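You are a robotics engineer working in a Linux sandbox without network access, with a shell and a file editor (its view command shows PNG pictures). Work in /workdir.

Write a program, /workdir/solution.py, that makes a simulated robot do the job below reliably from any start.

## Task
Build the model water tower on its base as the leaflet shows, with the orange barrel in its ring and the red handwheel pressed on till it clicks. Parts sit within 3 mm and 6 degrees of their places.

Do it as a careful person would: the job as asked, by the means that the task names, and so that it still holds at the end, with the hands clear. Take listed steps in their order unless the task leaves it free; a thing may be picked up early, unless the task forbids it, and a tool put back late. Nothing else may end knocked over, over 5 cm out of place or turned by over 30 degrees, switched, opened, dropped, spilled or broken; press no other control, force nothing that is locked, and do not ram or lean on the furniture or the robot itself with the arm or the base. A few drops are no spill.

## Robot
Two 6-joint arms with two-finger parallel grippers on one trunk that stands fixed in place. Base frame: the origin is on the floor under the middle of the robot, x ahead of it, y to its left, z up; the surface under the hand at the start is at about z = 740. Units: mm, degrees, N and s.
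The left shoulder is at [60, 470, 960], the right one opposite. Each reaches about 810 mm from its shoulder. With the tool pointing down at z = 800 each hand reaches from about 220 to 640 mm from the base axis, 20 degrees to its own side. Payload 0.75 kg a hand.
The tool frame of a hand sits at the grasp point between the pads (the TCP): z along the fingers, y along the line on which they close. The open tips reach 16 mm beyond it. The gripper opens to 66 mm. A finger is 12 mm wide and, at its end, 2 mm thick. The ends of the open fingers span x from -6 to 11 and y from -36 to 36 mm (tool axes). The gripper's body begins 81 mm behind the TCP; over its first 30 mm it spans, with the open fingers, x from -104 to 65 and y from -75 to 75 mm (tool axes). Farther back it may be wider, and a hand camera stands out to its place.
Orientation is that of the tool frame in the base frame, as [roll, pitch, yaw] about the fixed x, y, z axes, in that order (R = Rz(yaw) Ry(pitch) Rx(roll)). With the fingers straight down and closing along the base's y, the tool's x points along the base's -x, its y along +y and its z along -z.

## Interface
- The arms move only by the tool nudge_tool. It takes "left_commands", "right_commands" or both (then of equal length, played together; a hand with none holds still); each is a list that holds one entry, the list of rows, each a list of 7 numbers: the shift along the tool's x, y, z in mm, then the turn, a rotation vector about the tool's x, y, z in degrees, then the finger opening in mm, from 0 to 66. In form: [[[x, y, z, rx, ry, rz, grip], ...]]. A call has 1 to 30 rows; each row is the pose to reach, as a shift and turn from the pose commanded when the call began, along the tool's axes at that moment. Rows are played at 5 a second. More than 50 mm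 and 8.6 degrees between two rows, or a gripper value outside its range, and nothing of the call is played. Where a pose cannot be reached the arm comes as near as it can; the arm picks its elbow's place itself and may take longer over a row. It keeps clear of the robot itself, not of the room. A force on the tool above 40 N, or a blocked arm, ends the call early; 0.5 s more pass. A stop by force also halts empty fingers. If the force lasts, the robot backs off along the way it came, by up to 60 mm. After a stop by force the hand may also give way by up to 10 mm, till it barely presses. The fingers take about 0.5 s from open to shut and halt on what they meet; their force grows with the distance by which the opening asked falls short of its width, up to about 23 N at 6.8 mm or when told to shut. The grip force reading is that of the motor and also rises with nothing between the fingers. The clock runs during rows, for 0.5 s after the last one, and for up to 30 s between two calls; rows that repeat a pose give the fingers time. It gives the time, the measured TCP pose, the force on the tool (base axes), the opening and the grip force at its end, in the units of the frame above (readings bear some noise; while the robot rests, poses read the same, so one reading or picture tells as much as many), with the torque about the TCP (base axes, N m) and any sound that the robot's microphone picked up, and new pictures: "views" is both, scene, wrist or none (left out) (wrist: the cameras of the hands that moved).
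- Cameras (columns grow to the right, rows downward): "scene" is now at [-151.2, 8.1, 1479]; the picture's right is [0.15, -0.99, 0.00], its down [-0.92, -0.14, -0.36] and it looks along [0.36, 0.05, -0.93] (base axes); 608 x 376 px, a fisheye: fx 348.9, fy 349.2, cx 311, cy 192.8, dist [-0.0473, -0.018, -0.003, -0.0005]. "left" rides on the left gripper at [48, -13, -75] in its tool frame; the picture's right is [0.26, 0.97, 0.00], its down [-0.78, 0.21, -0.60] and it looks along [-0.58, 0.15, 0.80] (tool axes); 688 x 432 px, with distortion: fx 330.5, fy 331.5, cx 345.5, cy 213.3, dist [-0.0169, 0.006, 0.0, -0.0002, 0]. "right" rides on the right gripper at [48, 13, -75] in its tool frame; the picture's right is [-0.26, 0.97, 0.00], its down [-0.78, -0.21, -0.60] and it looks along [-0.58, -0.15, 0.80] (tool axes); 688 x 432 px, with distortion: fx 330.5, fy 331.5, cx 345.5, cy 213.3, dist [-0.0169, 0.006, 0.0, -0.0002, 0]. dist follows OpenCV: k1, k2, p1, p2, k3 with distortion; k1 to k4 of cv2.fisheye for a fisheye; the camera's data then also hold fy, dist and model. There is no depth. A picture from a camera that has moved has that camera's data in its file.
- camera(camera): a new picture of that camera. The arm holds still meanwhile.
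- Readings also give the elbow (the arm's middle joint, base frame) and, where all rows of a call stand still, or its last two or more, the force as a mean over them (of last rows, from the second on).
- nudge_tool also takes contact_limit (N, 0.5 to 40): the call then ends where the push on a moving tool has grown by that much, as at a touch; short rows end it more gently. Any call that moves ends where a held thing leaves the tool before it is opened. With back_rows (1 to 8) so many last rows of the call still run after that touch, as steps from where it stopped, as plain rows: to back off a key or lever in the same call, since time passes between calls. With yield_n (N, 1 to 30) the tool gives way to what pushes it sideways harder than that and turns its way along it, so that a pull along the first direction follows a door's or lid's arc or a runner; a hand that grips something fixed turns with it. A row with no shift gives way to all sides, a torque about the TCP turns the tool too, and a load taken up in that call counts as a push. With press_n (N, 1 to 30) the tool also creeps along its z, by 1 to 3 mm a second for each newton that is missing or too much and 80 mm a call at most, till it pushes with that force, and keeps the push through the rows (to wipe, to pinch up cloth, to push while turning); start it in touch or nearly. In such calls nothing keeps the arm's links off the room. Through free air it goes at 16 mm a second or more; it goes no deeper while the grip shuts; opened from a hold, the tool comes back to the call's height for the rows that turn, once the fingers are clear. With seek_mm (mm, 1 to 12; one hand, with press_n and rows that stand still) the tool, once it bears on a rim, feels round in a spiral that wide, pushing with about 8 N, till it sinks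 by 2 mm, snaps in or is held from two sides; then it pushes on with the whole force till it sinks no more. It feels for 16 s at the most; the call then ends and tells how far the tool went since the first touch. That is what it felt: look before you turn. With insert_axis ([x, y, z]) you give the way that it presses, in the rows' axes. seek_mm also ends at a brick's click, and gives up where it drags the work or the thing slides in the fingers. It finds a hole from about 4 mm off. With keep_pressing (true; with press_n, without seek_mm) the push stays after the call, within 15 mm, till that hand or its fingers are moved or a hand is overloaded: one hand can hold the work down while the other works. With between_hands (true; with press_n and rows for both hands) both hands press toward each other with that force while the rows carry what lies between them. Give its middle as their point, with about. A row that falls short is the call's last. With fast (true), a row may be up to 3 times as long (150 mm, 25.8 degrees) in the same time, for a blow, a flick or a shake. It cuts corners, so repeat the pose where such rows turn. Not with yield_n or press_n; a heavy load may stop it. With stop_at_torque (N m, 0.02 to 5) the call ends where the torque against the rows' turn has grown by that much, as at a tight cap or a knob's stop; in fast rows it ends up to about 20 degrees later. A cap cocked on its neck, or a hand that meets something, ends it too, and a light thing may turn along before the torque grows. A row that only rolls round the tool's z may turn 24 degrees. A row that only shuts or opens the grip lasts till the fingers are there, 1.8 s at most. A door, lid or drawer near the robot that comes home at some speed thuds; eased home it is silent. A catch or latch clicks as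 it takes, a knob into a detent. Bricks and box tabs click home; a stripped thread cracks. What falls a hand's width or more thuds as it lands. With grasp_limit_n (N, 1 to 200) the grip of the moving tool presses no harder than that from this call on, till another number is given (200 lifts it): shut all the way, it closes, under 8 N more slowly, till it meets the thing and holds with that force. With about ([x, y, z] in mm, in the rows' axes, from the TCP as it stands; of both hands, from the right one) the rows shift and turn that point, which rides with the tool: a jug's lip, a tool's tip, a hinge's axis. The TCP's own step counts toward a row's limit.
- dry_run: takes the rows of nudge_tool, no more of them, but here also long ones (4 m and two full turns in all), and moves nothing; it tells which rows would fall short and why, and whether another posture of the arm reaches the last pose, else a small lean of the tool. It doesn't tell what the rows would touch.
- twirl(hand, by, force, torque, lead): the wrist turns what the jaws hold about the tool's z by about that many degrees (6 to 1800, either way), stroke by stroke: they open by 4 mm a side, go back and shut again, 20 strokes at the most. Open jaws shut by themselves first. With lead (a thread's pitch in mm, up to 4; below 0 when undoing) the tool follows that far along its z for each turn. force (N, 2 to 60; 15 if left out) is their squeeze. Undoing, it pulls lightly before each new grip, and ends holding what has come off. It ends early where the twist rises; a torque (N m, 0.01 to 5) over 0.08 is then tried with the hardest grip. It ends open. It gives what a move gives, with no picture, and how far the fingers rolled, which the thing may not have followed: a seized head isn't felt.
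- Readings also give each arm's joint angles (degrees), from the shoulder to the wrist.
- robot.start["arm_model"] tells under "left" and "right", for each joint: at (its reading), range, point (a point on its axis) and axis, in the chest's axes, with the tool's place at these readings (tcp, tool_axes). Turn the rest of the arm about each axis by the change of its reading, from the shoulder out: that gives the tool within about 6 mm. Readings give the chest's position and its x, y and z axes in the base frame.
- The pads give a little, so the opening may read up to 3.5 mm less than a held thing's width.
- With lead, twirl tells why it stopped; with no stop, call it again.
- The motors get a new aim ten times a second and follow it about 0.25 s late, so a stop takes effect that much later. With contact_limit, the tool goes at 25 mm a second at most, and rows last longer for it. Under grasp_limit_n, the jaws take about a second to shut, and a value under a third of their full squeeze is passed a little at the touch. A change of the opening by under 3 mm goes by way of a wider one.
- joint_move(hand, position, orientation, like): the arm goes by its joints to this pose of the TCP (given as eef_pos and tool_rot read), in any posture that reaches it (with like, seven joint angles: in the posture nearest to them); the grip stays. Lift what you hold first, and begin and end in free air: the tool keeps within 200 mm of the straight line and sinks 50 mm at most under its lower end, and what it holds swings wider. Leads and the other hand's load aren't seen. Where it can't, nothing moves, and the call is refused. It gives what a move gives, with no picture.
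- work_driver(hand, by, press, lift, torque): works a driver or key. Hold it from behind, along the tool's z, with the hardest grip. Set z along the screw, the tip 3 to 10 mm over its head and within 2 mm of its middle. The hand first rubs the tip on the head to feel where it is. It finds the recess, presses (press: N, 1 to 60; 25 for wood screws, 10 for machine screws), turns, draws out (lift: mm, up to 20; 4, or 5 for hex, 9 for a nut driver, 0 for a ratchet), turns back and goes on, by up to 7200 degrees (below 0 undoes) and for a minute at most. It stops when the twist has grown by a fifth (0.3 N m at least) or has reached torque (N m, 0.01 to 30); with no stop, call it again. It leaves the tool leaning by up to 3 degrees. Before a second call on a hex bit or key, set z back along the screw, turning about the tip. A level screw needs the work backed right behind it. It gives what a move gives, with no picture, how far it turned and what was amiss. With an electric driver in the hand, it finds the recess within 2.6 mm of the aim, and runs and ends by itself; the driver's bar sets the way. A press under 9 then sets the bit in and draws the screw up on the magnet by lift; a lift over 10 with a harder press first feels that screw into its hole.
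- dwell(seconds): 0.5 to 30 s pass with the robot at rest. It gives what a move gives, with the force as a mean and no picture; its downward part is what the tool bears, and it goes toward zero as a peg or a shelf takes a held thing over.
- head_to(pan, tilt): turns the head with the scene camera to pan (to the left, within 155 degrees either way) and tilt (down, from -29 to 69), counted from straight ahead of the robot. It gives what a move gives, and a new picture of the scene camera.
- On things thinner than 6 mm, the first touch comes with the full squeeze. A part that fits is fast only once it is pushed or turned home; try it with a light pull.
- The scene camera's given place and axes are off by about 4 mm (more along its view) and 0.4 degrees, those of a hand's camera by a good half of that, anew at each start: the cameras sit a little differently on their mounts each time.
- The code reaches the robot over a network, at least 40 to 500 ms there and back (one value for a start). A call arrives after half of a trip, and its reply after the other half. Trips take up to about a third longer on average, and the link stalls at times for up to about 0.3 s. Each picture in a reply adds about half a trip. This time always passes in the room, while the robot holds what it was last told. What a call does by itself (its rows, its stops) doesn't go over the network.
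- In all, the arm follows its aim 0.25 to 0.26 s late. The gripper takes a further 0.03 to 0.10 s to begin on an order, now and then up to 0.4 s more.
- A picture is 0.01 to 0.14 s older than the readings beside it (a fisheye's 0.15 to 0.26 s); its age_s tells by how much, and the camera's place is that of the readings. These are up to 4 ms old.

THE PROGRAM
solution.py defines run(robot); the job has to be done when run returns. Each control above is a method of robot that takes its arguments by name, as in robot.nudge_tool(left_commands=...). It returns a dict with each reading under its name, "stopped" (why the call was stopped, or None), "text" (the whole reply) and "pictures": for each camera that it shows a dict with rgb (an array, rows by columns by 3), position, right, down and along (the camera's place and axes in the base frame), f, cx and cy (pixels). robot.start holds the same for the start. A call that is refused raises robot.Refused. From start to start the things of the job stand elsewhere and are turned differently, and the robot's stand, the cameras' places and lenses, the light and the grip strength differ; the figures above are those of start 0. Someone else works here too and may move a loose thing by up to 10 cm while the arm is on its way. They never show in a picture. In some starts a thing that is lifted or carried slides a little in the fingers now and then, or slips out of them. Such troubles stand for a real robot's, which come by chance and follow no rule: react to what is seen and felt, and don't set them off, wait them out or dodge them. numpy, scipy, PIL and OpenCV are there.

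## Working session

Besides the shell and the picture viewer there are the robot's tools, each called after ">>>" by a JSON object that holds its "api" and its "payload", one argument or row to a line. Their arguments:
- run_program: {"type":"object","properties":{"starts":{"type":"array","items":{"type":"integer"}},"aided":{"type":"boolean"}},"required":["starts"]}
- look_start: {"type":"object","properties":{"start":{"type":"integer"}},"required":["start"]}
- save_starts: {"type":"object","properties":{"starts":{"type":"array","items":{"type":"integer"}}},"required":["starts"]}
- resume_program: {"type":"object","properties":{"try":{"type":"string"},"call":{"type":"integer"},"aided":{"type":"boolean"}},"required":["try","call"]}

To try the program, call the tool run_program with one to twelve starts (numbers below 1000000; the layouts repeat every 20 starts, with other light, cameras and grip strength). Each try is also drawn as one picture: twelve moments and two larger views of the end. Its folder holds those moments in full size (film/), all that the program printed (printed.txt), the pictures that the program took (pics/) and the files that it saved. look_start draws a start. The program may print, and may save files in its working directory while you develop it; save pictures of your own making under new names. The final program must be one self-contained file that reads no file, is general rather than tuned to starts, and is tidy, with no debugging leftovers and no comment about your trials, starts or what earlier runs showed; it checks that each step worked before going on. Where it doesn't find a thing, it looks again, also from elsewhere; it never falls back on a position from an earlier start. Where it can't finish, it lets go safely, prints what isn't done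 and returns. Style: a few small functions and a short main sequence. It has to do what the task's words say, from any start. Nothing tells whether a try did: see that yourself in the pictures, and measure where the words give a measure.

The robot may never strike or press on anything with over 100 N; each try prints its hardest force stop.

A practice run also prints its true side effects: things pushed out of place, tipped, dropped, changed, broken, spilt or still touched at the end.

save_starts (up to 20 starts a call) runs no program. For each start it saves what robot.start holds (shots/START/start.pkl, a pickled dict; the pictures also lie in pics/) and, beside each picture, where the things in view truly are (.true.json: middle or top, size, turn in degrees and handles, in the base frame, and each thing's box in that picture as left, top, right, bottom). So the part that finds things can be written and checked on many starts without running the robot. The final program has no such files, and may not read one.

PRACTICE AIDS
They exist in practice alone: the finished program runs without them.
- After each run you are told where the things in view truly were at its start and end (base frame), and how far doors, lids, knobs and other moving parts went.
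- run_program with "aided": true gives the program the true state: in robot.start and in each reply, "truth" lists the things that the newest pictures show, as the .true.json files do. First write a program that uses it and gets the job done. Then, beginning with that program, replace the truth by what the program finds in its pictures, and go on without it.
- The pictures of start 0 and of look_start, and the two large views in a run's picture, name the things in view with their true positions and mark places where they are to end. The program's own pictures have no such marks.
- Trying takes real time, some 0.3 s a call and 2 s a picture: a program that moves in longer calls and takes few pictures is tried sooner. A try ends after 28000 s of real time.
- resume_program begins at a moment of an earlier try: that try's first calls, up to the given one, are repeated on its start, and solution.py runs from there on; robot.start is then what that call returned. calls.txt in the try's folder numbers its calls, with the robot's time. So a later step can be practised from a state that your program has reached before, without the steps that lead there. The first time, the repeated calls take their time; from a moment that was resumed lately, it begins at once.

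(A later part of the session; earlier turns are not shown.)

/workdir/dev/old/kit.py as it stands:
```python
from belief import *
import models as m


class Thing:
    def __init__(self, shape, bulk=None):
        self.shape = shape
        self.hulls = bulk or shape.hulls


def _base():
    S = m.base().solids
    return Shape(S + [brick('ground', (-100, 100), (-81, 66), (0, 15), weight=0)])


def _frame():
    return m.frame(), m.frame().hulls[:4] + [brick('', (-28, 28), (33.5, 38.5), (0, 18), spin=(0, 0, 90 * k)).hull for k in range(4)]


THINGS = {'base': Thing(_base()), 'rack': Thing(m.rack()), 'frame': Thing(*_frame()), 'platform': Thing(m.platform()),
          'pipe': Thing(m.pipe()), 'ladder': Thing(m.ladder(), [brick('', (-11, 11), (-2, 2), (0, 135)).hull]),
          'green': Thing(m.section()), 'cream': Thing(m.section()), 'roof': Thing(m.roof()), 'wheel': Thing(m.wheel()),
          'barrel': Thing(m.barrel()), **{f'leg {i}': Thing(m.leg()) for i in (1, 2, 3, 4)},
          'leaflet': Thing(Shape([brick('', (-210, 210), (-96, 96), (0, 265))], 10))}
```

```bash
cd /workdir/dev; cat vis.py find.py tf1.py
```

```text
from geom import *


# ---------------------------------------------------------------- pictures

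BORDER = 72
# The logarithms of red / green, blue / green and brightness, against the table's:
# a paint's pale end, its deep end, and its scatter in hue and in brightness.
PAINTS = {'table': ((0, 0, 0.1), (0.02, -0.04, -0.25), 0.035, 0.15),
          'wood': ((0.11, -0.16, 0.15), (0.2, -0.45, -0.3), 0.04, 0.2),
          'paper': ((0.02, 0, 0.35), (0.06, -0.1, 0.1), 0.05, 0.15),
          'ground': ((0.1, -0.27, -0.25), (0.2, -0.65, -0.65), 0.07, 0.2),
          'stone': ((0.04, -0.06, -0.1), (0.2, -0.55, -1.3), 0.05, 0.3),
          'steel': ((0.02, 0.04, -0.25), (0.1, -0.12, -1.3), 0.06, 0.25),
          'deck': ((0.17, -0.25, -0.65), (0.3, -0.6, -1.2), 0.06, 0.2),
          'cream': ((0.08, -0.14, 0), (0.25, -0.5, -0.7), 0.06, 0.25),
          'green': ((-0.1, -0.4, -0.8), (-0.3, -1.0, -1.4), 0.18, 0.3),
          'blue': ((-0.05, 0.03, -0.6), (-0.7, 0.5, -1.2), 0.12, 0.35),
          'yellow': ((0.17, -0.55, -0.2), (0.33, -2.3, -0.6), 0.12, 0.3),
          'rust': ((0.35, -0.35, -0.7), (0.75, -1.6, -1.3), 0.14, 0.3),
          'orange': ((0.5, -0.7, -0.35), (0.8, -2.0, -0.7), 0.16, 0.3),
          'brick': ((0.85, -0.45, -0.7), (1.3, -0.9, -0.8), 0.2, 0.3),
          'red': ((0.6, -0.1, -0.45), (1.8, -0.5, -1.1), 0.18, 0.4),
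          'dark': ((0.2, -0.3, -0.9), (0.3, -0.4, -2.5), 0.3, 0.4)}


class View:
    """One picture with its lens and its colour gradients."""

    def __init__(self, picture, eye=None):
        self.rgb, self.eye = picture['rgb'], eye
        self.focal = np.array([picture['f'], picture['fy']])
        self.centre = np.array([picture['cx'], picture['cy']])
        self.dist, self.fisheye = picture['dist'], picture['model'] == 'fisheye'
        self.size = np.array(self.rgb.shape[1::-1])
        self.smooth = cv2.GaussianBlur(self.rgb.astype(np.float32), (0, 0), 0.7)
        tones = cv2.transform(self.smooth, np.float32([[0.33, 0.34, 0.33], [0.7, -0.7, 0], [0.35, 0.35, -0.7]]))
        tones[..., 1:] = cv2.GaussianBlur(tones[..., 1:], (0, 0), 0.7)
        level = cv2.GaussianBlur(tones[..., 0], (0, 0), 7)[..., None] + 15
        self.slopes = [cv2.Sobel(tones, cv2.CV_32F, dx, 1 - dx, scale=1 / 8) / level for dx in (1, 0)]
        self.floor = max(0.018, 2.2 * np.median(norm(self.slopes[0][::4, ::4], axis=2)))
        logs = np.log(self.smooth + 4)
        self.colours = np.dstack([logs[..., 0] - logs[..., 1], logs[..., 2] - logs[..., 1], np.log(tones[..., 0] + 4)])
        self.white, self.maps = np.float32([0.03, -0.07, 5.0]), {}

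    def project(self, points):
        x, y, z = np.moveaxis(points, -1, 0)
        z = np.maximum(z, 1.0)
        x, y, k = x / z, y / z, self.dist
        rr = x * x + y * y
        if self.fisheye:
            r = np.sqrt(rr) + 1e-9
            a = np.arctan(r)
            gain = a * (1 + k[0] * a ** 2 + k[1] * a ** 4 + k[2] * a ** 6 + k[3] * a ** 8) / r
            flat = x * gain, y * gain
        else:
            rr = np.minimum(rr, 3)
            gain = 1 + k[0] * rr + k[1] * rr ** 2 + k[4] * rr ** 3
            flat = (x * gain + 2 * k[2] * x * y + k[3] * (rr + 2 * x * x),
                    y * gain + 2 * k[3] * x * y + k[2] * (rr + 2 * y * y))
        return np.stack(flat, -1) * self.focal + self.centre

    def inside(self, pixels, border=4):
        return ((pixels > border) & (pixels < self.size - 1 - border)).all(-1)

    def balance(self, points):
        """Takes the commonest greyish colour at these points (camera frame) for the table's."""
        pixels = self.project(points)
        x, y = pixels[self.inside(pixels)].astype(int).T
        colours = self.colours[y, x][self.colours[y, x, 2] > 4.1]
        for width in (0.15, 0.1, 0.06):
            alike = norm((colours - self.white)[:, :2], axis=1) < width
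            if alike.sum() > 60:
                self.white = np.median(colours[alike], 0)

    def likeness(self, paint):
        pale, deep, hue, brightness = PAINTS[paint]
        scale = np.float32([hue, hue, brightness])
        away, span = (self.colours - self.white - np.float32(pale)) / scale, np.float32(np.subtract(deep, pale)) / scale
        away -= np.clip(away @ span / (span @ span), 0, 1)[..., None] * span
        return np.exp(-0.5 * np.einsum('...i,...i', away, away))

    def shows(self, paint):
        """How surely each pixel shows a paint rather than table or wood, 0 to 1."""
        if paint not in self.maps:
            like = self.likeness(paint)
            self.maps[paint] = np.pad(like / (like + 0.1 + sum(self.likeness(other) for other in {'table', 'wood'} - {paint})), BORDER)
        return self.maps[paint]

    def strength(self, slope_x, slope_y, nx, ny):
        """How clear an edge with the normal (nx, ny) is, 0 to 1, with its raw and its signed contrast."""
        across = slope_x * nx + slope_y * ny
        power = (across ** 2).sum(-1)
        stray = ((slope_y * nx - slope_x * ny) ** 2).sum(-1)
        return power / (power + 4 * stray + self.floor ** 2), np.sqrt(power), across[..., 0]

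    def edges(self, direction):
        """Edge strength for one of eight directions, on the ridges of the contrast only."""
        if direction not in self.maps:
            nx, ny = np.float32(turn(2, 22.5 * direction)[:2, 0])
            clear, contrast, _ = self.strength(*self.slopes, nx, ny)
            ahead, behind = (cv2.warpAffine(contrast, np.float32([[1, 0, s * nx], [0, 1, s * ny]]), tuple(self.size))
                             for s in (1, -1))
            ridge = clear * ((contrast >= ahead) & (contrast >= behind))
            self.maps[direction] = np.pad(cv2.GaussianBlur(ridge, (0, 0), 1.5), BORDER)
        return self.maps[direction]

    def swept(self, maps, pixels, reach):
        """The mean of the maps, each at its pixel, for shifts by every second pixel within the reach."""
        dx, dy = reach
        at = np.clip(pixels.round().astype(int), dx - BORDER, self.size - 1 + BORDER - max(reach)).clip(dy - BORDER) + BORDER
        total = np.zeros((dy + 1, dx + 1), np.float32)
        for image, (x, y) in zip(maps, at):
            total += image[y - dy:y + dy + 1:2, x - dx:x + dx + 1:2]
        return total / max(len(at), 1)

    def edge_score(self, pixels, normal, reach):
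        directions = np.round(np.arctan2(normal[:, 1], normal[:, 0]) / np.pi * 8).astype(int) % 8
        return self.swept(map(self.edges, directions), pixels, reach)

    def paint_score(self, shape, index, T, reach=(0, 0)):
        """How well patches of a shape at T show their paints, while its main paint ends at its outline."""
        pixels = self.project(apply(T, shape.patches[index]))
        corners = self.project(apply(T, shape.corners))
        rays = spins(16)[:, :2, 0]
        rim = corners[(corners @ rays.T).argmax(0)]
        halo = rim + rays * (3 + 0.08 * np.ptp(rim, axis=0).min())
        return (self.swept(map(self.shows, shape.paints[index]), pixels, reach)
                * (1 - 0.7 * self.swept([self.shows(shape.solids[0].paint)] * len(halo), halo, reach)))


def lookup(image, pixels):
    return cv2.remap(image, pixels.astype(np.float32), None, cv2.INTER_LINEAR, borderMode=cv2.BORDER_REPLICATE)


def unscreened(points, screens):
    """Which points (camera frame) have none of the screens before them."""
    seen = np.ones(len(points), bool)
    for hulls, place, margin in screens:
        back = inv(place)
        local = apply(back, points)
        for hull in hulls:
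            seen[seen] = ~hull.hides(back[:3, 3], local[seen], margin)
    return seen


def facing_edges(shape, T):
    """Indices of the edge points of a shape at T (camera frame) that face the camera."""
    faces = (np.einsum('nkj,nj->nk', shape.normals, inv(T)[:3, 3] - shape.points) > 0).sum(1)
    return np.flatnonzero(np.select([shape.kind == SMOOTH, shape.kind == GROOVE], [faces == 1, faces == 2], faces > 0))


def visible(view, shape, T, screens, limit=450):
    """Those of them that the view should show."""
    eye, index = inv(T)[:3, 3], facing_edges(shape, T)
    index = thinned(index[view.inside(view.project(apply(T, shape.points[index])))], 3 * limit)
    for i, hull in enumerate(shape.hulls):
        index = index[(shape.owner[index] == i) | ~hull.hides(eye, shape.points[index], -0.25)]
    return thinned(index[unscreened(apply(T, shape.points[index]), screens)], limit)


def visible_patches(view, shape, T, screens):
    points = apply(T, shape.patches + 0.3 * shape.facing)
    facing = (shape.facing @ T[:3, :3].T * unit(points)).sum(1) < -0.25
    index = np.flatnonzero(facing & view.inside(view.project(points)))
    return index[unscreened(points[index], [(shape.hulls, T, 0), *screens])]


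def outline(view, shape, index, T):
    """Pixels and normals of edge points, their motion with the pose, and which side should be brighter."""
    local = shape.points[index]
    points = apply(T, local)
    pixels = view.project(points)
    motion = np.stack([view.project(points + 0.1 * axis) - pixels for axis in T[:3, :3].T], -1) * 10
    normal = unit(np.einsum('nij,nj->ni', motion, shape.along[index]))[:, ::-1] * [1, -1]
    shift = np.einsum('ni,nij->nj', normal, motion)
    faces = shape.normals[index]
    facing = np.einsum('nkj,nj->nk', faces, unit(inv(T)[:3, 3] - local))
    swap = faces[:, 0, 2] > faces[:, 1, 2]
    upper, lower = np.where(swap[:, None, None], faces, faces[:, ::-1]).transpose(1, 0, 2)
    onto_upper = upper * (upper * lower).sum(1, keepdims=True) - lower
    known = (upper[:, 2] - lower[:, 2] > 0.25) & ((facing.min(1) > 0.1) & (shape.kind[index] == RIDGE)
                                                  | (shape.kind[index] == MOUTH))
    brighter = np.sign((shift * onto_upper).sum(1)) * known
    return pixels, normal, np.c_[shift, np.radians(np.cross(local, shift))], brighter


def edge_peaks(view, pixels, normal, brighter, reach):
    """Offsets along the normals of the picture's edges, and how clear each is."""
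    offsets = np.arange(-reach - 1, reach + 2.0)
    at = pixels[:, None] + offsets[:, None] * normal[:, None]
    clear, contrast, signed = view.strength(*(lookup(s, at) for s in view.slopes),
                                            normal[:, 0, None, None], normal[:, 1, None, None])
    before, here, after = contrast[:, :-2], contrast[:, 1:-1], contrast[:, 2:]
    peak = (here > before) & (here >= after)
    fine = np.where(peak, (after - before) / (4 * here - 2 * before - 2 * after + 1e-9), 0)
    clear = np.where(signed * brighter[:, None] < 0, 0.15 * clear, clear)
    return offsets[1:-1] + fine, clear[:, 1:-1] * peak


def refine(view, shape, index, prior, stiffness, T, widths=(2.5, 1.6, 1.1, 0.8)):
    """Pulls the edges of a shape onto the picture's. Gives the pose, its information and the match."""
    weight = shape.weight[index]
    worth = min(1.0, 40 / weight.sum()) / 0.4 ** 2
    for width in widths:
        pixels, normal, jacobian, brighter = outline(view, shape, index, T)
        offsets, clear = edge_peaks(view, pixels, normal, brighter, int(2.5 * width + 1))
        away, step = twist(inv(prior) @ T), np.zeros(6)
        for _ in range(3):
            pull = clear * np.exp(-0.5 * ((offsets - (jacobian @ step)[:, None]) / width) ** 2)
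            match = pull.max(1)
            pull = pull ** 2 * (weight / ((pull ** 2).sum(1) + 0.08))[:, None] * worth / max(1, width) ** 2
            information = jacobian.T @ (jacobian * pull.sum(1)[:, None])
            step = np.linalg.solve(information + stiffness, jacobian.T @ (pull * offsets).sum(1) - stiffness @ away)
        T = T @ moved(step)
    return T, information, match @ weight / weight.sum()


def guesses(view, shape, index, T, spread):
    """Poses within the spread round T that put the outline on many edges, each with its score."""
    index = thinned(index, 160)
    local, root = shape.points[index], np.linalg.cholesky(spread)
    pixels = view.project(apply(T, local))
    motion = np.stack([view.project(apply(T @ moved(0.05 * step), local)) - pixels for step in root.T], -1) * 20
    shift = motion.mean(0)
    cloud = shift @ shift.T + 1e-3 * np.eye(2)
    reach = 2 * np.minimum(1.6 * np.sqrt(np.diag(cloud)), 35).round().astype(int)
    grid = np.stack(np.meshgrid(*(np.arange(-r, r + 1, 2) for r in reach)), -1)
    unlikely = np.einsum('...i,ij,...j', grid, inv(cloud), grid)
    others = np.linalg.svd(shift)[2][2:].T
    _, sizes, modes = np.linalg.svd((motion @ others).reshape(-1, 4) / np.sqrt(len(index)), full_matrices=False)
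    warps = np.array(list(product(*(np.arange(-n, n + 1) * 3 / size for size in sizes for n in [min(int(0.8 * size + 0.3), 4)]))))
    warps = warps[np.argsort(norm(warps, axis=1))[:60]]
    if len(warps) == 1 and reach.max() < 3:
        return []
    found = []
    for warp in warps:
        step = others @ modes.T @ warp
        pixels, normal, _, _ = outline(view, shape, index, T @ moved(root @ step))
        score = view.edge_score(pixels, normal, reach) * np.exp(-0.015 * (unlikely + warp @ warp)).astype(np.float32)
        tops = score == cv2.dilate(score, np.ones((3, 3)))
        found += [(value, T @ moved(root @ (step + shift.T @ inv(cloud) @ at)))
                  for value, at in sorted(zip(score[tops], grid[tops]), key=lambda top: -top[0])[:3]]
    return found


def fit(view, shape, prior, spread, screens=(), starts=(np.eye(4),), count=5):
    """The best pose of a shape near a prior one (camera frame): pose, information, match, points used."""
    stiffness, trials, found = inv(spread), [], []
    for start in starts:
        index = visible(view, shape, prior @ start, screens)
        if len(index) >= 20:
            trials += [(score, T, index) for score, T in [(1, prior @ start)] + guesses(view, shape, index, prior @ start, spread)]
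    for _, T, index in sorted(trials, key=lambda trial: -trial[0])[:count + len(starts)]:
        T, _, match = refine(view, shape, index, prior, stiffness, T, (2.5, 1.6, 1.1))
        away = twist(inv(prior) @ T)
        found.append((match - 0.003 * away @ stiffness @ away, T))
    if found:
        T = max(found, key=lambda f: f[0])[1]
        index = visible(view, shape, T, screens)
        if len(index) >= 20:
            return *refine(view, shape, index, prior, stiffness, T, (2.0, 1.3, 0.9, 0.8)), len(index)
    return prior, np.zeros((6, 6)), 0.0, 0
from cell import *


# ---------------------------------------------------------------- finding loose things

TILE = 30


def whole_shape(cell, name):
    """The shape of a thing with all that it carries."""
    family = cell.family(name) if name in cell.known else [name]
    if len(family) == 1:
        return THINGS[name].shape
    return Shape([copy(solid).move(cell.belief.between(name, member))
                  for member in family for solid in THINGS[member].shape.solids], 3)


def rough_spread(name, T, shift):
    """The covariance of a pose that is known only roughly; the thing rests on the table or on something flat."""
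    thing = THINGS[name]
    level = inv(T) @ pose(apply(T, thing.shape.patches).mean(0))
    spread = scatter([shift, shift, min(thing.lean + 1, 5), thing.lean, thing.lean, min(10, 500 / thing.shape.radius)], level)
    keep = np.diag([1, 1, 1, 1, 1, 0.01 if thing.round else 1])
    return keep @ spread @ keep + 0.01 * np.eye(6)


def tile_places(view, eye):
    """Places on the table that lie about a tile apart in a picture."""
    places = BENCH.reshape(-1, 3)
    pixels = view.project(apply(inv(eye), places))
    places, tiles = places[view.inside(pixels)], pixels[view.inside(pixels)] / (2 * TILE - 4)
    order = np.argsort(norm(tiles % 1 - 0.5, axis=1))
    return places[order][np.unique(tiles[order].astype(int), axis=0, return_index=True)[1]]


def resting_poses(thing, shape):
    poses = [every(spins(1 if thing.round else 24)[:max(1, 24 // thing.turns)] if tilt(rest) % 180 < 1 else spins(24), rest)
             for rest in thing.rests]
    return [shifted(T, [0, 0, 5 * (thing.lean > 1)] - apply(T, shape.patches).mean(0) * [1, 1, 0]) for T in np.vstack(poses)]


def matches(view, eye, shape, T):
    """The best shifts along the table of a shape at T, within a tile of the picture: (score, pose)."""
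    seen = inv(eye) @ T
    patches = np.flatnonzero((shape.facing @ seen[:3, :3].T * unit(apply(seen, shape.patches))).sum(1) < -0.25)
    paint = view.paint_score(shape, thinned(patches, 60), seen, (TILE, TILE))
    index = facing_edges(shape, seen) if paint.max() > 0.25 else []
    if len(index) < 12:
        return []
    score = paint * view.edge_score(*outline(view, shape, thinned(index, 120), seen)[:2], (TILE, TILE))
    middle, *moves = view.project(apply(inv(eye), apply(T, shape.patches).mean(0) + np.eye(3, k=-1)))
    back = np.linalg.pinv(np.array(moves) - middle)
    rows, columns = np.nonzero(score == cv2.dilate(score, np.ones((5, 5))))
    return [(score[y, x], shifted(T, [*(2 * np.array([x, y]) - TILE) @ back, 0]))
            for y, x in sorted(zip(rows, columns), key=lambda at: -score[at])[:2]]


def sightings(cell, view, name, count=10):
    """Where a picture seems to show a loose thing: (score, pose in the base frame), the best first."""
    thing, shape, eye = THINGS[name], whole_shape(cell, name), cell.where(view.eye)
    screens = cell.screens(view.eye, cell.family(name) if name in cell.known else [name])
    trials = sorted([match for place, T in product(tile_places(view, eye), resting_poses(thing, shape))
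                     for match in matches(view, eye, shape, shifted(T, place))], key=lambda match: -match[0])
    middles = np.reshape([apply(T, shape.patches).mean(0) for _, T in trials], (-1, 3))
    found, tried = [], np.zeros((0, 3))
    for i in np.flatnonzero(unscreened(apply(inv(eye), middles), [(h, T, -1) for h, T, _ in screens])):
        if len(tried) < count and (norm(tried - middles[i], axis=1) < shape.radius).sum() < 4:
            tried, T = np.vstack([tried, middles[i]]), trials[i][1]
            T, _, edges, points = fit(view, shape, inv(eye) @ T, rough_spread(name, T, 3 + 0.06 * shape.radius), screens)
            paint = view.paint_score(shape, visible_patches(view, shape, T, screens), T).item()
            found.append((edges * paint * min(1, points / 40), eye @ T, edges, paint))
    return sorted(found, key=lambda f: -f[0])
# scene-camera detection against the truth
import sys,pickle,time,glob
sys.path.insert(0,'/workdir/dev')
from find import *
import t2,mock0
from tools import loadpic,draw,sheet
cv2.setNumThreads(1);np.set_printoptions(precision=1,suppress=True,linewidth=220)
ORDER=['leaflet','base','rack','platform','frame','green','roof','cream','wheel','barrel'];ims=[]
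for arg in sys.argv[1:]:
    if arg.isdigit(): n=int(arg);c=Cell(mock0.Mock(n));p=c.robot.start['pictures']['scene']
    else:
        n=int(arg.split('start')[1]);c=Cell(mock0.Mock(n%20));p=[p for p in map(loadpic,sorted(glob.glob(f'/workdir/runs/{arg}/pics/*scene.png'))) if -.8<p['along'][2]<-.68 and abs(p['along'][1])<.1][0]
    v=c.view('scene',p);P=t2.layout(n%20);out=[];t=time.time()
    c.put('rack',None,pose((0,0,0)),[1]*6)
    for k,T in RACK_PLACES.items(): c.put(k,'rack',T,[1]*6)
    for name in ORDER:
        f=sightings(c,v,name);s=name[:3]+':'
        if f and f[0][0]>.08: c.put(name,None,f[0][1],[1]*6)
        if name not in P: out.append(s+'?');continue
        mid=THINGS[name].shape.patches.mean(0,keepdims=True);per=360/THINGS[name].turns
        err=[norm((apply(x[1],mid)-apply(P[name],mid))[0,:2]) for x in f];good=[i for i,e in enumerate(err) if e<(25 if name!='leaflet' else 60)]
        if good:
            i=good[0];yaw=(heading(f[i][1])-heading(P[name])+per/2)%per-per/2
            s+='!'*i+f'{f[i][2]*100:.0f}x{f[i][3]*100:.0f}'+(f' e{err[i]:.0f}' if err[i]>12 else '')+(f' y{yaw:.0f}' if abs(yaw)>7 and not THINGS[name].round else '')
        else: s+='MISS' if v.inside(v.project(apply(inv(c.where(v.eye))@P[name],mid)),12)[0] else 'out'
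        bad=[x for x,e in zip(f,err) if e>=(25 if name!='leaflet' else 60)]
        out.append(s+(f'({bad[0][2]*100:.0f}x{bad[0][3]*100:.0f})' if bad and bad[0][0]>.08 else ''))
    print(arg[-7:],*out,f'{time.time()-t:.0f}s')
    ims.append(draw(v,[(THINGS[k].shape,inv(c.where(v.eye))@c.where(k)) for k in c.known],box=[90,40,540,310],zoom=1.8,flip=False))
sheet(ims[:4],2)
```

```bash
cd /workdir/dev; cat cell.py
```

```text
from kit import *
from vis import *


# ---------------------------------------------------------------- keeping clear

TABLE = 740
ROOM = [brick('dark', (-300, 195), (-700, 700), (700, 840)).hull, brick('dark', (0, 900), (-900, -690), (700, 1300)).hull]
FOREARM_HULL = brick('dark', (-30, 30), (-30, 30), (-260, 30)).hull
FAR = 30
BENCH = np.stack(np.meshgrid(np.arange(215, 800, 4.0), np.arange(-660, 520, 4.0), TABLE, indexing='ij'), -1)[:, :, 0]


class Trouble(Exception):
    """A step didn't go as it should."""


def clearance(scene, centres, radii):
    """The least gap between each set of balls and the table or the hulls of a scene, up to FAR."""
    gaps = np.minimum(centres[..., 2] - TABLE - radii, FAR)
    radii = np.broadcast_to(radii, gaps.shape)
    for hulls, T in scene:
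        corners = apply(T, np.vstack([hull.corners for hull in hulls]))
        near = np.maximum(corners.min(0) - centres, centres - corners.max(0)).max(-1) - radii < FAR
        if near.any():
            local = apply(inv(T), centres[near])
            gaps[near] = np.minimum(gaps[near], np.min([hull.gap(local) for hull in hulls], 0) - radii[near])
    return gaps.min(-1)


def arm_scene(hand, q, opening):
    frames = joint_frames(hand, q)
    return [(BODY_HULLS + finger_hulls(round(opening)), frames[-1]), ([FOREARM_HULL], frames[3])]


def stepped(hand, corners, length, angle):
    """Postures along straight lines between the corners, no farther apart than that; the first is left out."""
    path = []
    for start, end in zip(corners, corners[1:]):
        T = forward(hand, np.linspace(start, end, 5))
        steps = twist(inv(T[:-1]) @ T[1:])
        count = 4 * max(norm(steps[:, :3], axis=1).max() / length, norm(steps[:, 3:], axis=1).max() / angle)
        path += list(np.linspace(start, end, int(count) + 2)[1:])


def park_posture(hand):
    return inverse(hand, shifted(pointing(0, 5)[0], np.add(SHOULDER[hand], (240, 0, 120)) * [1, 0.85, 1]))


# ---------------------------------------------------------------- the robot and its room

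class Cell:
    def __init__(self, robot):
        self.robot, self.belief = robot, Belief()
        self.known, self.command, self.width, self.reply = [], {}, {}, None
        self.grip = dict.fromkeys(HANDS, OPEN)
        self.aim, self.side, self.trim, self.whites = {}, {}, {}, {}
        self.take(robot.start)

    def take(self, reply):
        self.reply = reply
        for hand in HANDS:
            T = pose(reply[hand + '_eef_pos'], Rotation.from_euler('xyz', reply[hand + '_tool_rot'], True).as_rotvec(True))
            self.belief.read(hand, inverse(hand, T))
            self.width[hand] = reply[hand + '_gripper_width']

    def put(self, name, parent, T, spread):
        self.belief.set(name, parent, T, spread)
        self.known += [name] * (name not in self.known)

    def where(self, name):
        return self.belief.where(name)

    def held(self, hand):
        return [name for name in self.known if self.belief.parent[name] == hand]

    def family(self, name):
        """A thing and all that it carries."""
        return [name] + [member for other in self.known if self.belief.parent[other] == name for member in self.family(other)]

    def scene(self, without=()):
        """The hulls of the things and of the arms, each group with its pose."""
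        things = [(THINGS[name].hulls, self.where(name)) for name in self.known
                  if name not in without and self.belief.parent[name] not in without]
        return things + [part for hand in HANDS if hand not in without
                         for part in arm_scene(hand, self.belief.posture(hand), self.width[hand])]

    def room_for(self, hand, q, scene, opening=None, loaded=True):
        """The clearance of an arm, and of what it holds, in each of the postures."""
        balls = [hand_balls(round(opening or self.width[hand]))]
        for name in self.held(hand) if loaded else ():
            points = apply(self.belief.value[name], thinned(THINGS[name].shape.points, 80))
            balls.append(np.c_[points, np.ones(len(points))])
        return clearance(scene + [(ROOM, np.eye(4))], *arm_balls(hand, q, np.vstack(balls)))

    # moving

    def restart(self, hand):
        """Gives the arm a known command that holds it where it is."""
        q = self.aim[hand] = self.belief.joints[hand]
        self.command[hand], self.side[hand], self.trim[hand] = q - friction_band(hand, q)[0], np.zeros(6), np.zeros(6)
        T = forward(hand, self.command[hand])
        self.take(self.robot.joint_move(hand=hand, position=T[:3, 3].tolist(),
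                                        orientation=Rotation.from_matrix(T[:3, :3]).as_euler('xyz', True).tolist()))

    def play(self, hand, commands, **options):
        """Sends joint commands as rows of nudge_tool."""
        commands = stepped(hand, [self.command[hand], *commands], 46, 8)
        for first in range(0, len(commands), 30):
            batch = commands[first:first + 30]
            rows = twist(inv(forward(hand, self.command[hand])) @ forward(hand, batch))
            rows = np.c_[rows, np.full(len(rows), self.grip[hand])]
            self.take(self.robot.nudge_tool(**{hand + '_commands': [rows.tolist()]}, **options))
            self.command[hand] = batch[-1]
            stopped = self.reply['stopped']
            if stopped:
                self.restart(hand)
                raise Trouble(f'the {hand} arm was stopped: {stopped}')

    def follow(self, hand, path, free=True, shake=0):
        """Leads the arm through true postures; each joint's command runs ahead by its friction.

        What a move in free air falls short by is made up for in the next one. With shake the tool also circles."""
        wanted = path - self.belief.value[hand + ' joints']
        middle, half = friction_band(hand, wanted)
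        sides = []
        for step in np.diff(np.vstack([self.belief.joints[hand] if free else self.aim[hand], wanted]), axis=0):
            self.side[hand] = np.where(abs(step) > 0.03, np.sign(step), self.side[hand])
            sides.append(self.side[hand])
        trims = self.trim[hand] * 0.93 ** np.arange(len(path))[:, None]
        commands = wanted - middle + sides * half + trims
        circle = shake * turn(2, 72 * np.arange(len(path)))[:, :3, 0]
        self.aim[hand] = wanted[-1]
        self.play(hand, [*inverse(hand, shifted(forward(hand, commands), circle)), commands[-1]] if shake else commands)
        if free:
            self.trim[hand] = np.clip(0.6 * (trims[-1] + wanted[-1] - self.belief.joints[hand]), -0.7, 0.7)
            self.aim[hand] = self.belief.joints[hand]

    def relax(self, hand):
        """Takes the load off the arm's joints."""
        q = self.aim[hand] = self.belief.joints[hand]
        self.side[hand] = np.zeros(6)
        self.play(hand, [q - friction_band(hand, q)[0] + self.trim[hand] / 2])

    def posture_for(self, hand, T):
        q = inverse(hand, T @ inv(self.belief.value[hand]))
        if np.isnan(q).any() or (q < LOWEST - 5).any() or (q > HIGHEST + 4).any():
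            raise Trouble(f'the {hand} arm cannot reach far enough')
        return q

    def slide(self, hand, T, step=12, free=True, shake=0):
        """Moves the tool along a straight line; unless it is free, from where it was last sent."""
        start = self.where(hand)
        if not free:
            start = forward(hand, self.aim[hand] + self.belief.value[hand + ' joints']) @ self.belief.value[hand]
        way = twist(inv(start) @ T)
        count = int(max(norm(way[:3]) / step, norm(way[3:]) / 4)) + 1
        poses = np.array([start @ moved(way * (i + 1) / count) for i in range(count)])
        self.follow(hand, self.posture_for(hand, poses), free, shake)

    def settle(self, hand, T, point, within=0.7):
        """Corrects the tool's pose until a point that rides with it (base frame, at the goal) is in place."""
        for _ in range(7):
            error = self.where(hand) @ inv(T)
            miss = apply(error, [point])[0] - point
            if norm(miss * [1, 1, 0.3]) < within and norm(twist(error)[3:]) < within:
                return
            self.slide(hand, T)

    def is_clear(self, hand, corners, scene):
        path = np.vstack([corners[0], stepped(hand, corners, 12, 4)])
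        gaps = self.room_for(hand, path, scene)
        covered = np.r_[0, np.cumsum(norm(np.diff(forward(hand, path)[:, :3, 3], axis=0), axis=1))]
        wanted = np.minimum(gaps[0] + 0.15 * covered, gaps[-1] + 0.15 * (covered[-1] - covered))
        return (gaps > np.minimum(wanted, 20) - 2).all()

    def route(self, hand, goal):
        """Corners of a clear way to a posture: straight, or by way of higher postures."""
        scene, start = self.scene([hand]), self.belief.posture(hand)

        def ways_out(q):
            T = forward(hand, q)
            home = unit(np.subtract(SHOULDER[hand], T[:3, 3]) * [1, 1, 0])
            above = [inverse(hand, shifted(raised(T, up), back * home)) for up, back in
                     ((50, 0), (60, 50), (120, 20), (130, 90), (200, 60), (200, 150))]
            above += [q - [0, lift, -bend, 0, 0, 0] for lift, bend in ((8, 0), (16, 4), (28, 10))]
            return [[]] + [[via] for via in above if np.isfinite(strain(via)) and self.is_clear(hand, [q, via], scene)]

        if self.is_clear(hand, [start, goal], scene):
            return [start, goal]
        routes = [[start, *out, *middle, *back, goal] for out, middle, back in
                  product(ways_out(start), ([], [park_posture(hand)]), ways_out(goal))]
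        for corners in sorted(routes, key=lambda r: norm(np.diff(r, axis=0) * [3, 3, 2, 1, 1, 0.5], axis=1).sum()):
            if self.is_clear(hand, corners, scene):
                return corners
        raise Trouble(f'no clear way for the {hand} arm')

    def travel(self, hand, goal):
        corners, path = self.route(hand, goal), []
        for start, end in zip(corners, corners[1:]):
            line = np.vstack([start, stepped(hand, [start, end], 40, 7.5)])
            path += [0.6 * line[0] + 0.4 * line[1], *line[1:-1], 0.3 * line[-2] + 0.7 * line[-1], line[-1]]
        self.follow(hand, np.array(path))

    def park(self, hand):
        if abs(self.belief.posture(hand) - park_posture(hand)).max() > 8:
            self.travel(hand, park_posture(hand))

    def make_room(self, hand, postures):
        """Parks the other arm if it is in the way of these postures."""
        other = OTHER[hand]
        if self.room_for(hand, postures, arm_scene(other, self.belief.posture(other), self.width[other])).min() < FAR - 5:
            self.park(other)

    def set_grip(self, hand, opening):
        if opening != self.grip[hand]:
            self.grip[hand] = opening
            self.play(hand, [self.command[hand]] * 3)

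    # seeing

    def picture(self, camera):
        return self.view(camera, self.robot.camera(camera=camera)['pictures'][camera])

    def view(self, camera, picture):
        view = View(picture, camera + ' eye')
        if camera not in HANDS:
            axes = Rotation.from_matrix(np.transpose([picture[key] for key in ('right', 'down', 'along')]))
            self.belief.set(view.eye, None, pose(picture['position'], axes.as_rotvec(True)), [4, 4, 6, 0.4, 0.4, 0.4])
        view.white = self.whites.get(camera, view.white)
        view.balance(apply(inv(self.where(view.eye)), BENCH[::3, ::3].reshape(-1, 3)))
        self.whites[camera] = view.white
        return view

    def screens(self, eye, without):
        back = inv(self.where(eye))
        own = self.belief.parent[eye]
        scene = [(THINGS[name].hulls, self.where(name)) for name in self.known if name not in without]
        for hand in HANDS:
            scene += ([(finger_hulls(round(self.width[hand])), self.where(hand))] if hand == own else
                      arm_scene(hand, self.belief.posture(hand), self.width[hand]))
        return [(hulls, back @ T, 0.7) for hulls, T in scene]

    def measure(self, view, name):
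        """Fits a thing near where it is believed to be. None: not in view; False: not there."""
        prior, spread = self.belief.between(view.eye, name), self.belief.doubt(view.eye, name)[0]
        T, information, match, count = fit(view, THINGS[name].shape, prior, spread, self.screens(view.eye, [name]))
        if count < 30:
            return None
        if match < 0.3:
            return False
        self.belief.update(view.eye, name, T, information)
        return True

    def measure_mount(self, view, hand):
        """Learns from the open fingers how the camera sits on the hand."""
        prior, spread = self.belief.between(view.eye, hand), self.belief.doubt(view.eye, hand)[0]
        T, information, match, _ = fit(view, finger_shape(), prior, spread, starts=[pose((0, 0, z)) for z in (-3, 0, 3)])
        if match > 0.45:
            self.belief.update(view.eye, hand, T, information / 4)


# ---------------------------------------------------------------- viewpoints

GAZE = unit(np.array([0, -0.2, 1]))
VIEW_TURNS = every(pointing(np.arange(0, 360, 20), [0, 12, 24, 36, 48, 60, 72]), turn(2, [0, 40, -40, 90, -90]))


def in_sight(eye, points, scene):
    """Which points a hand's camera at that pose has between its open fingers, with nothing before them."""
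    x, y, z = apply(inv(eye), points).T
    seen = (abs(y) < 0.6 * z) & ((abs(x) < 0.3 * z) | (y < -0.3 * z) & (abs(x) < 0.9 * z))
    for hulls, T in scene:
        back = inv(T)
        for hull in hulls:
            seen &= ~hull.hides((back @ eye)[:3, 3], apply(back, points), -0.5)
    return seen


def viewpoint(cell, hand, points, scene, distance=170, elevation=45, unlike=(), hiding=None):
    """The best posture from which a hand's camera sees the points, and from other sides than the unlike ones."""
    eyes = VIEW_TURNS @ MOUNT[hand]
    sights = np.tile(eyes[:, :3, :3] @ GAZE, (3, 1))
    reach = np.repeat([distance, 1.3 * distance, 1.8 * distance], len(eyes))
    tools = shifted(np.tile(VIEW_TURNS, (3, 1, 1)), points.mean(0) - reach[:, None] * sights - np.tile(eyes[:, :3, 3], (3, 1)))
    q = inverse(hand, tools)
    cost = (strain(q) + 2.5 * (reach / distance - 1) + ((np.degrees(np.arcsin(-sights[:, 2])) - elevation) / 25) ** 2
            + np.nan_to_num(abs(q - cell.belief.posture(hand)).max(1)) / 200)
    for sight in unlike:
        cost += 3 * np.exp(-(norm(sights - sight, axis=1) / 0.5) ** 2)
    order = np.argsort(cost)[:min(np.isfinite(cost).sum(), 400)]
    order = order[cell.room_for(hand, q[order], scene, OPEN) > 22] if len(order) else order
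    best = np.inf, None
    for i in order[:60]:
        if cost[i] < best[0]:
            seen = in_sight(tools[i] @ MOUNT[hand], points, scene if hiding is None else hiding).mean()
            best = min(best, (cost[i] + 8 * (1 - seen) if seen > 0.3 else np.inf, q[i]), key=lambda b: b[0])
    return best[1]
```

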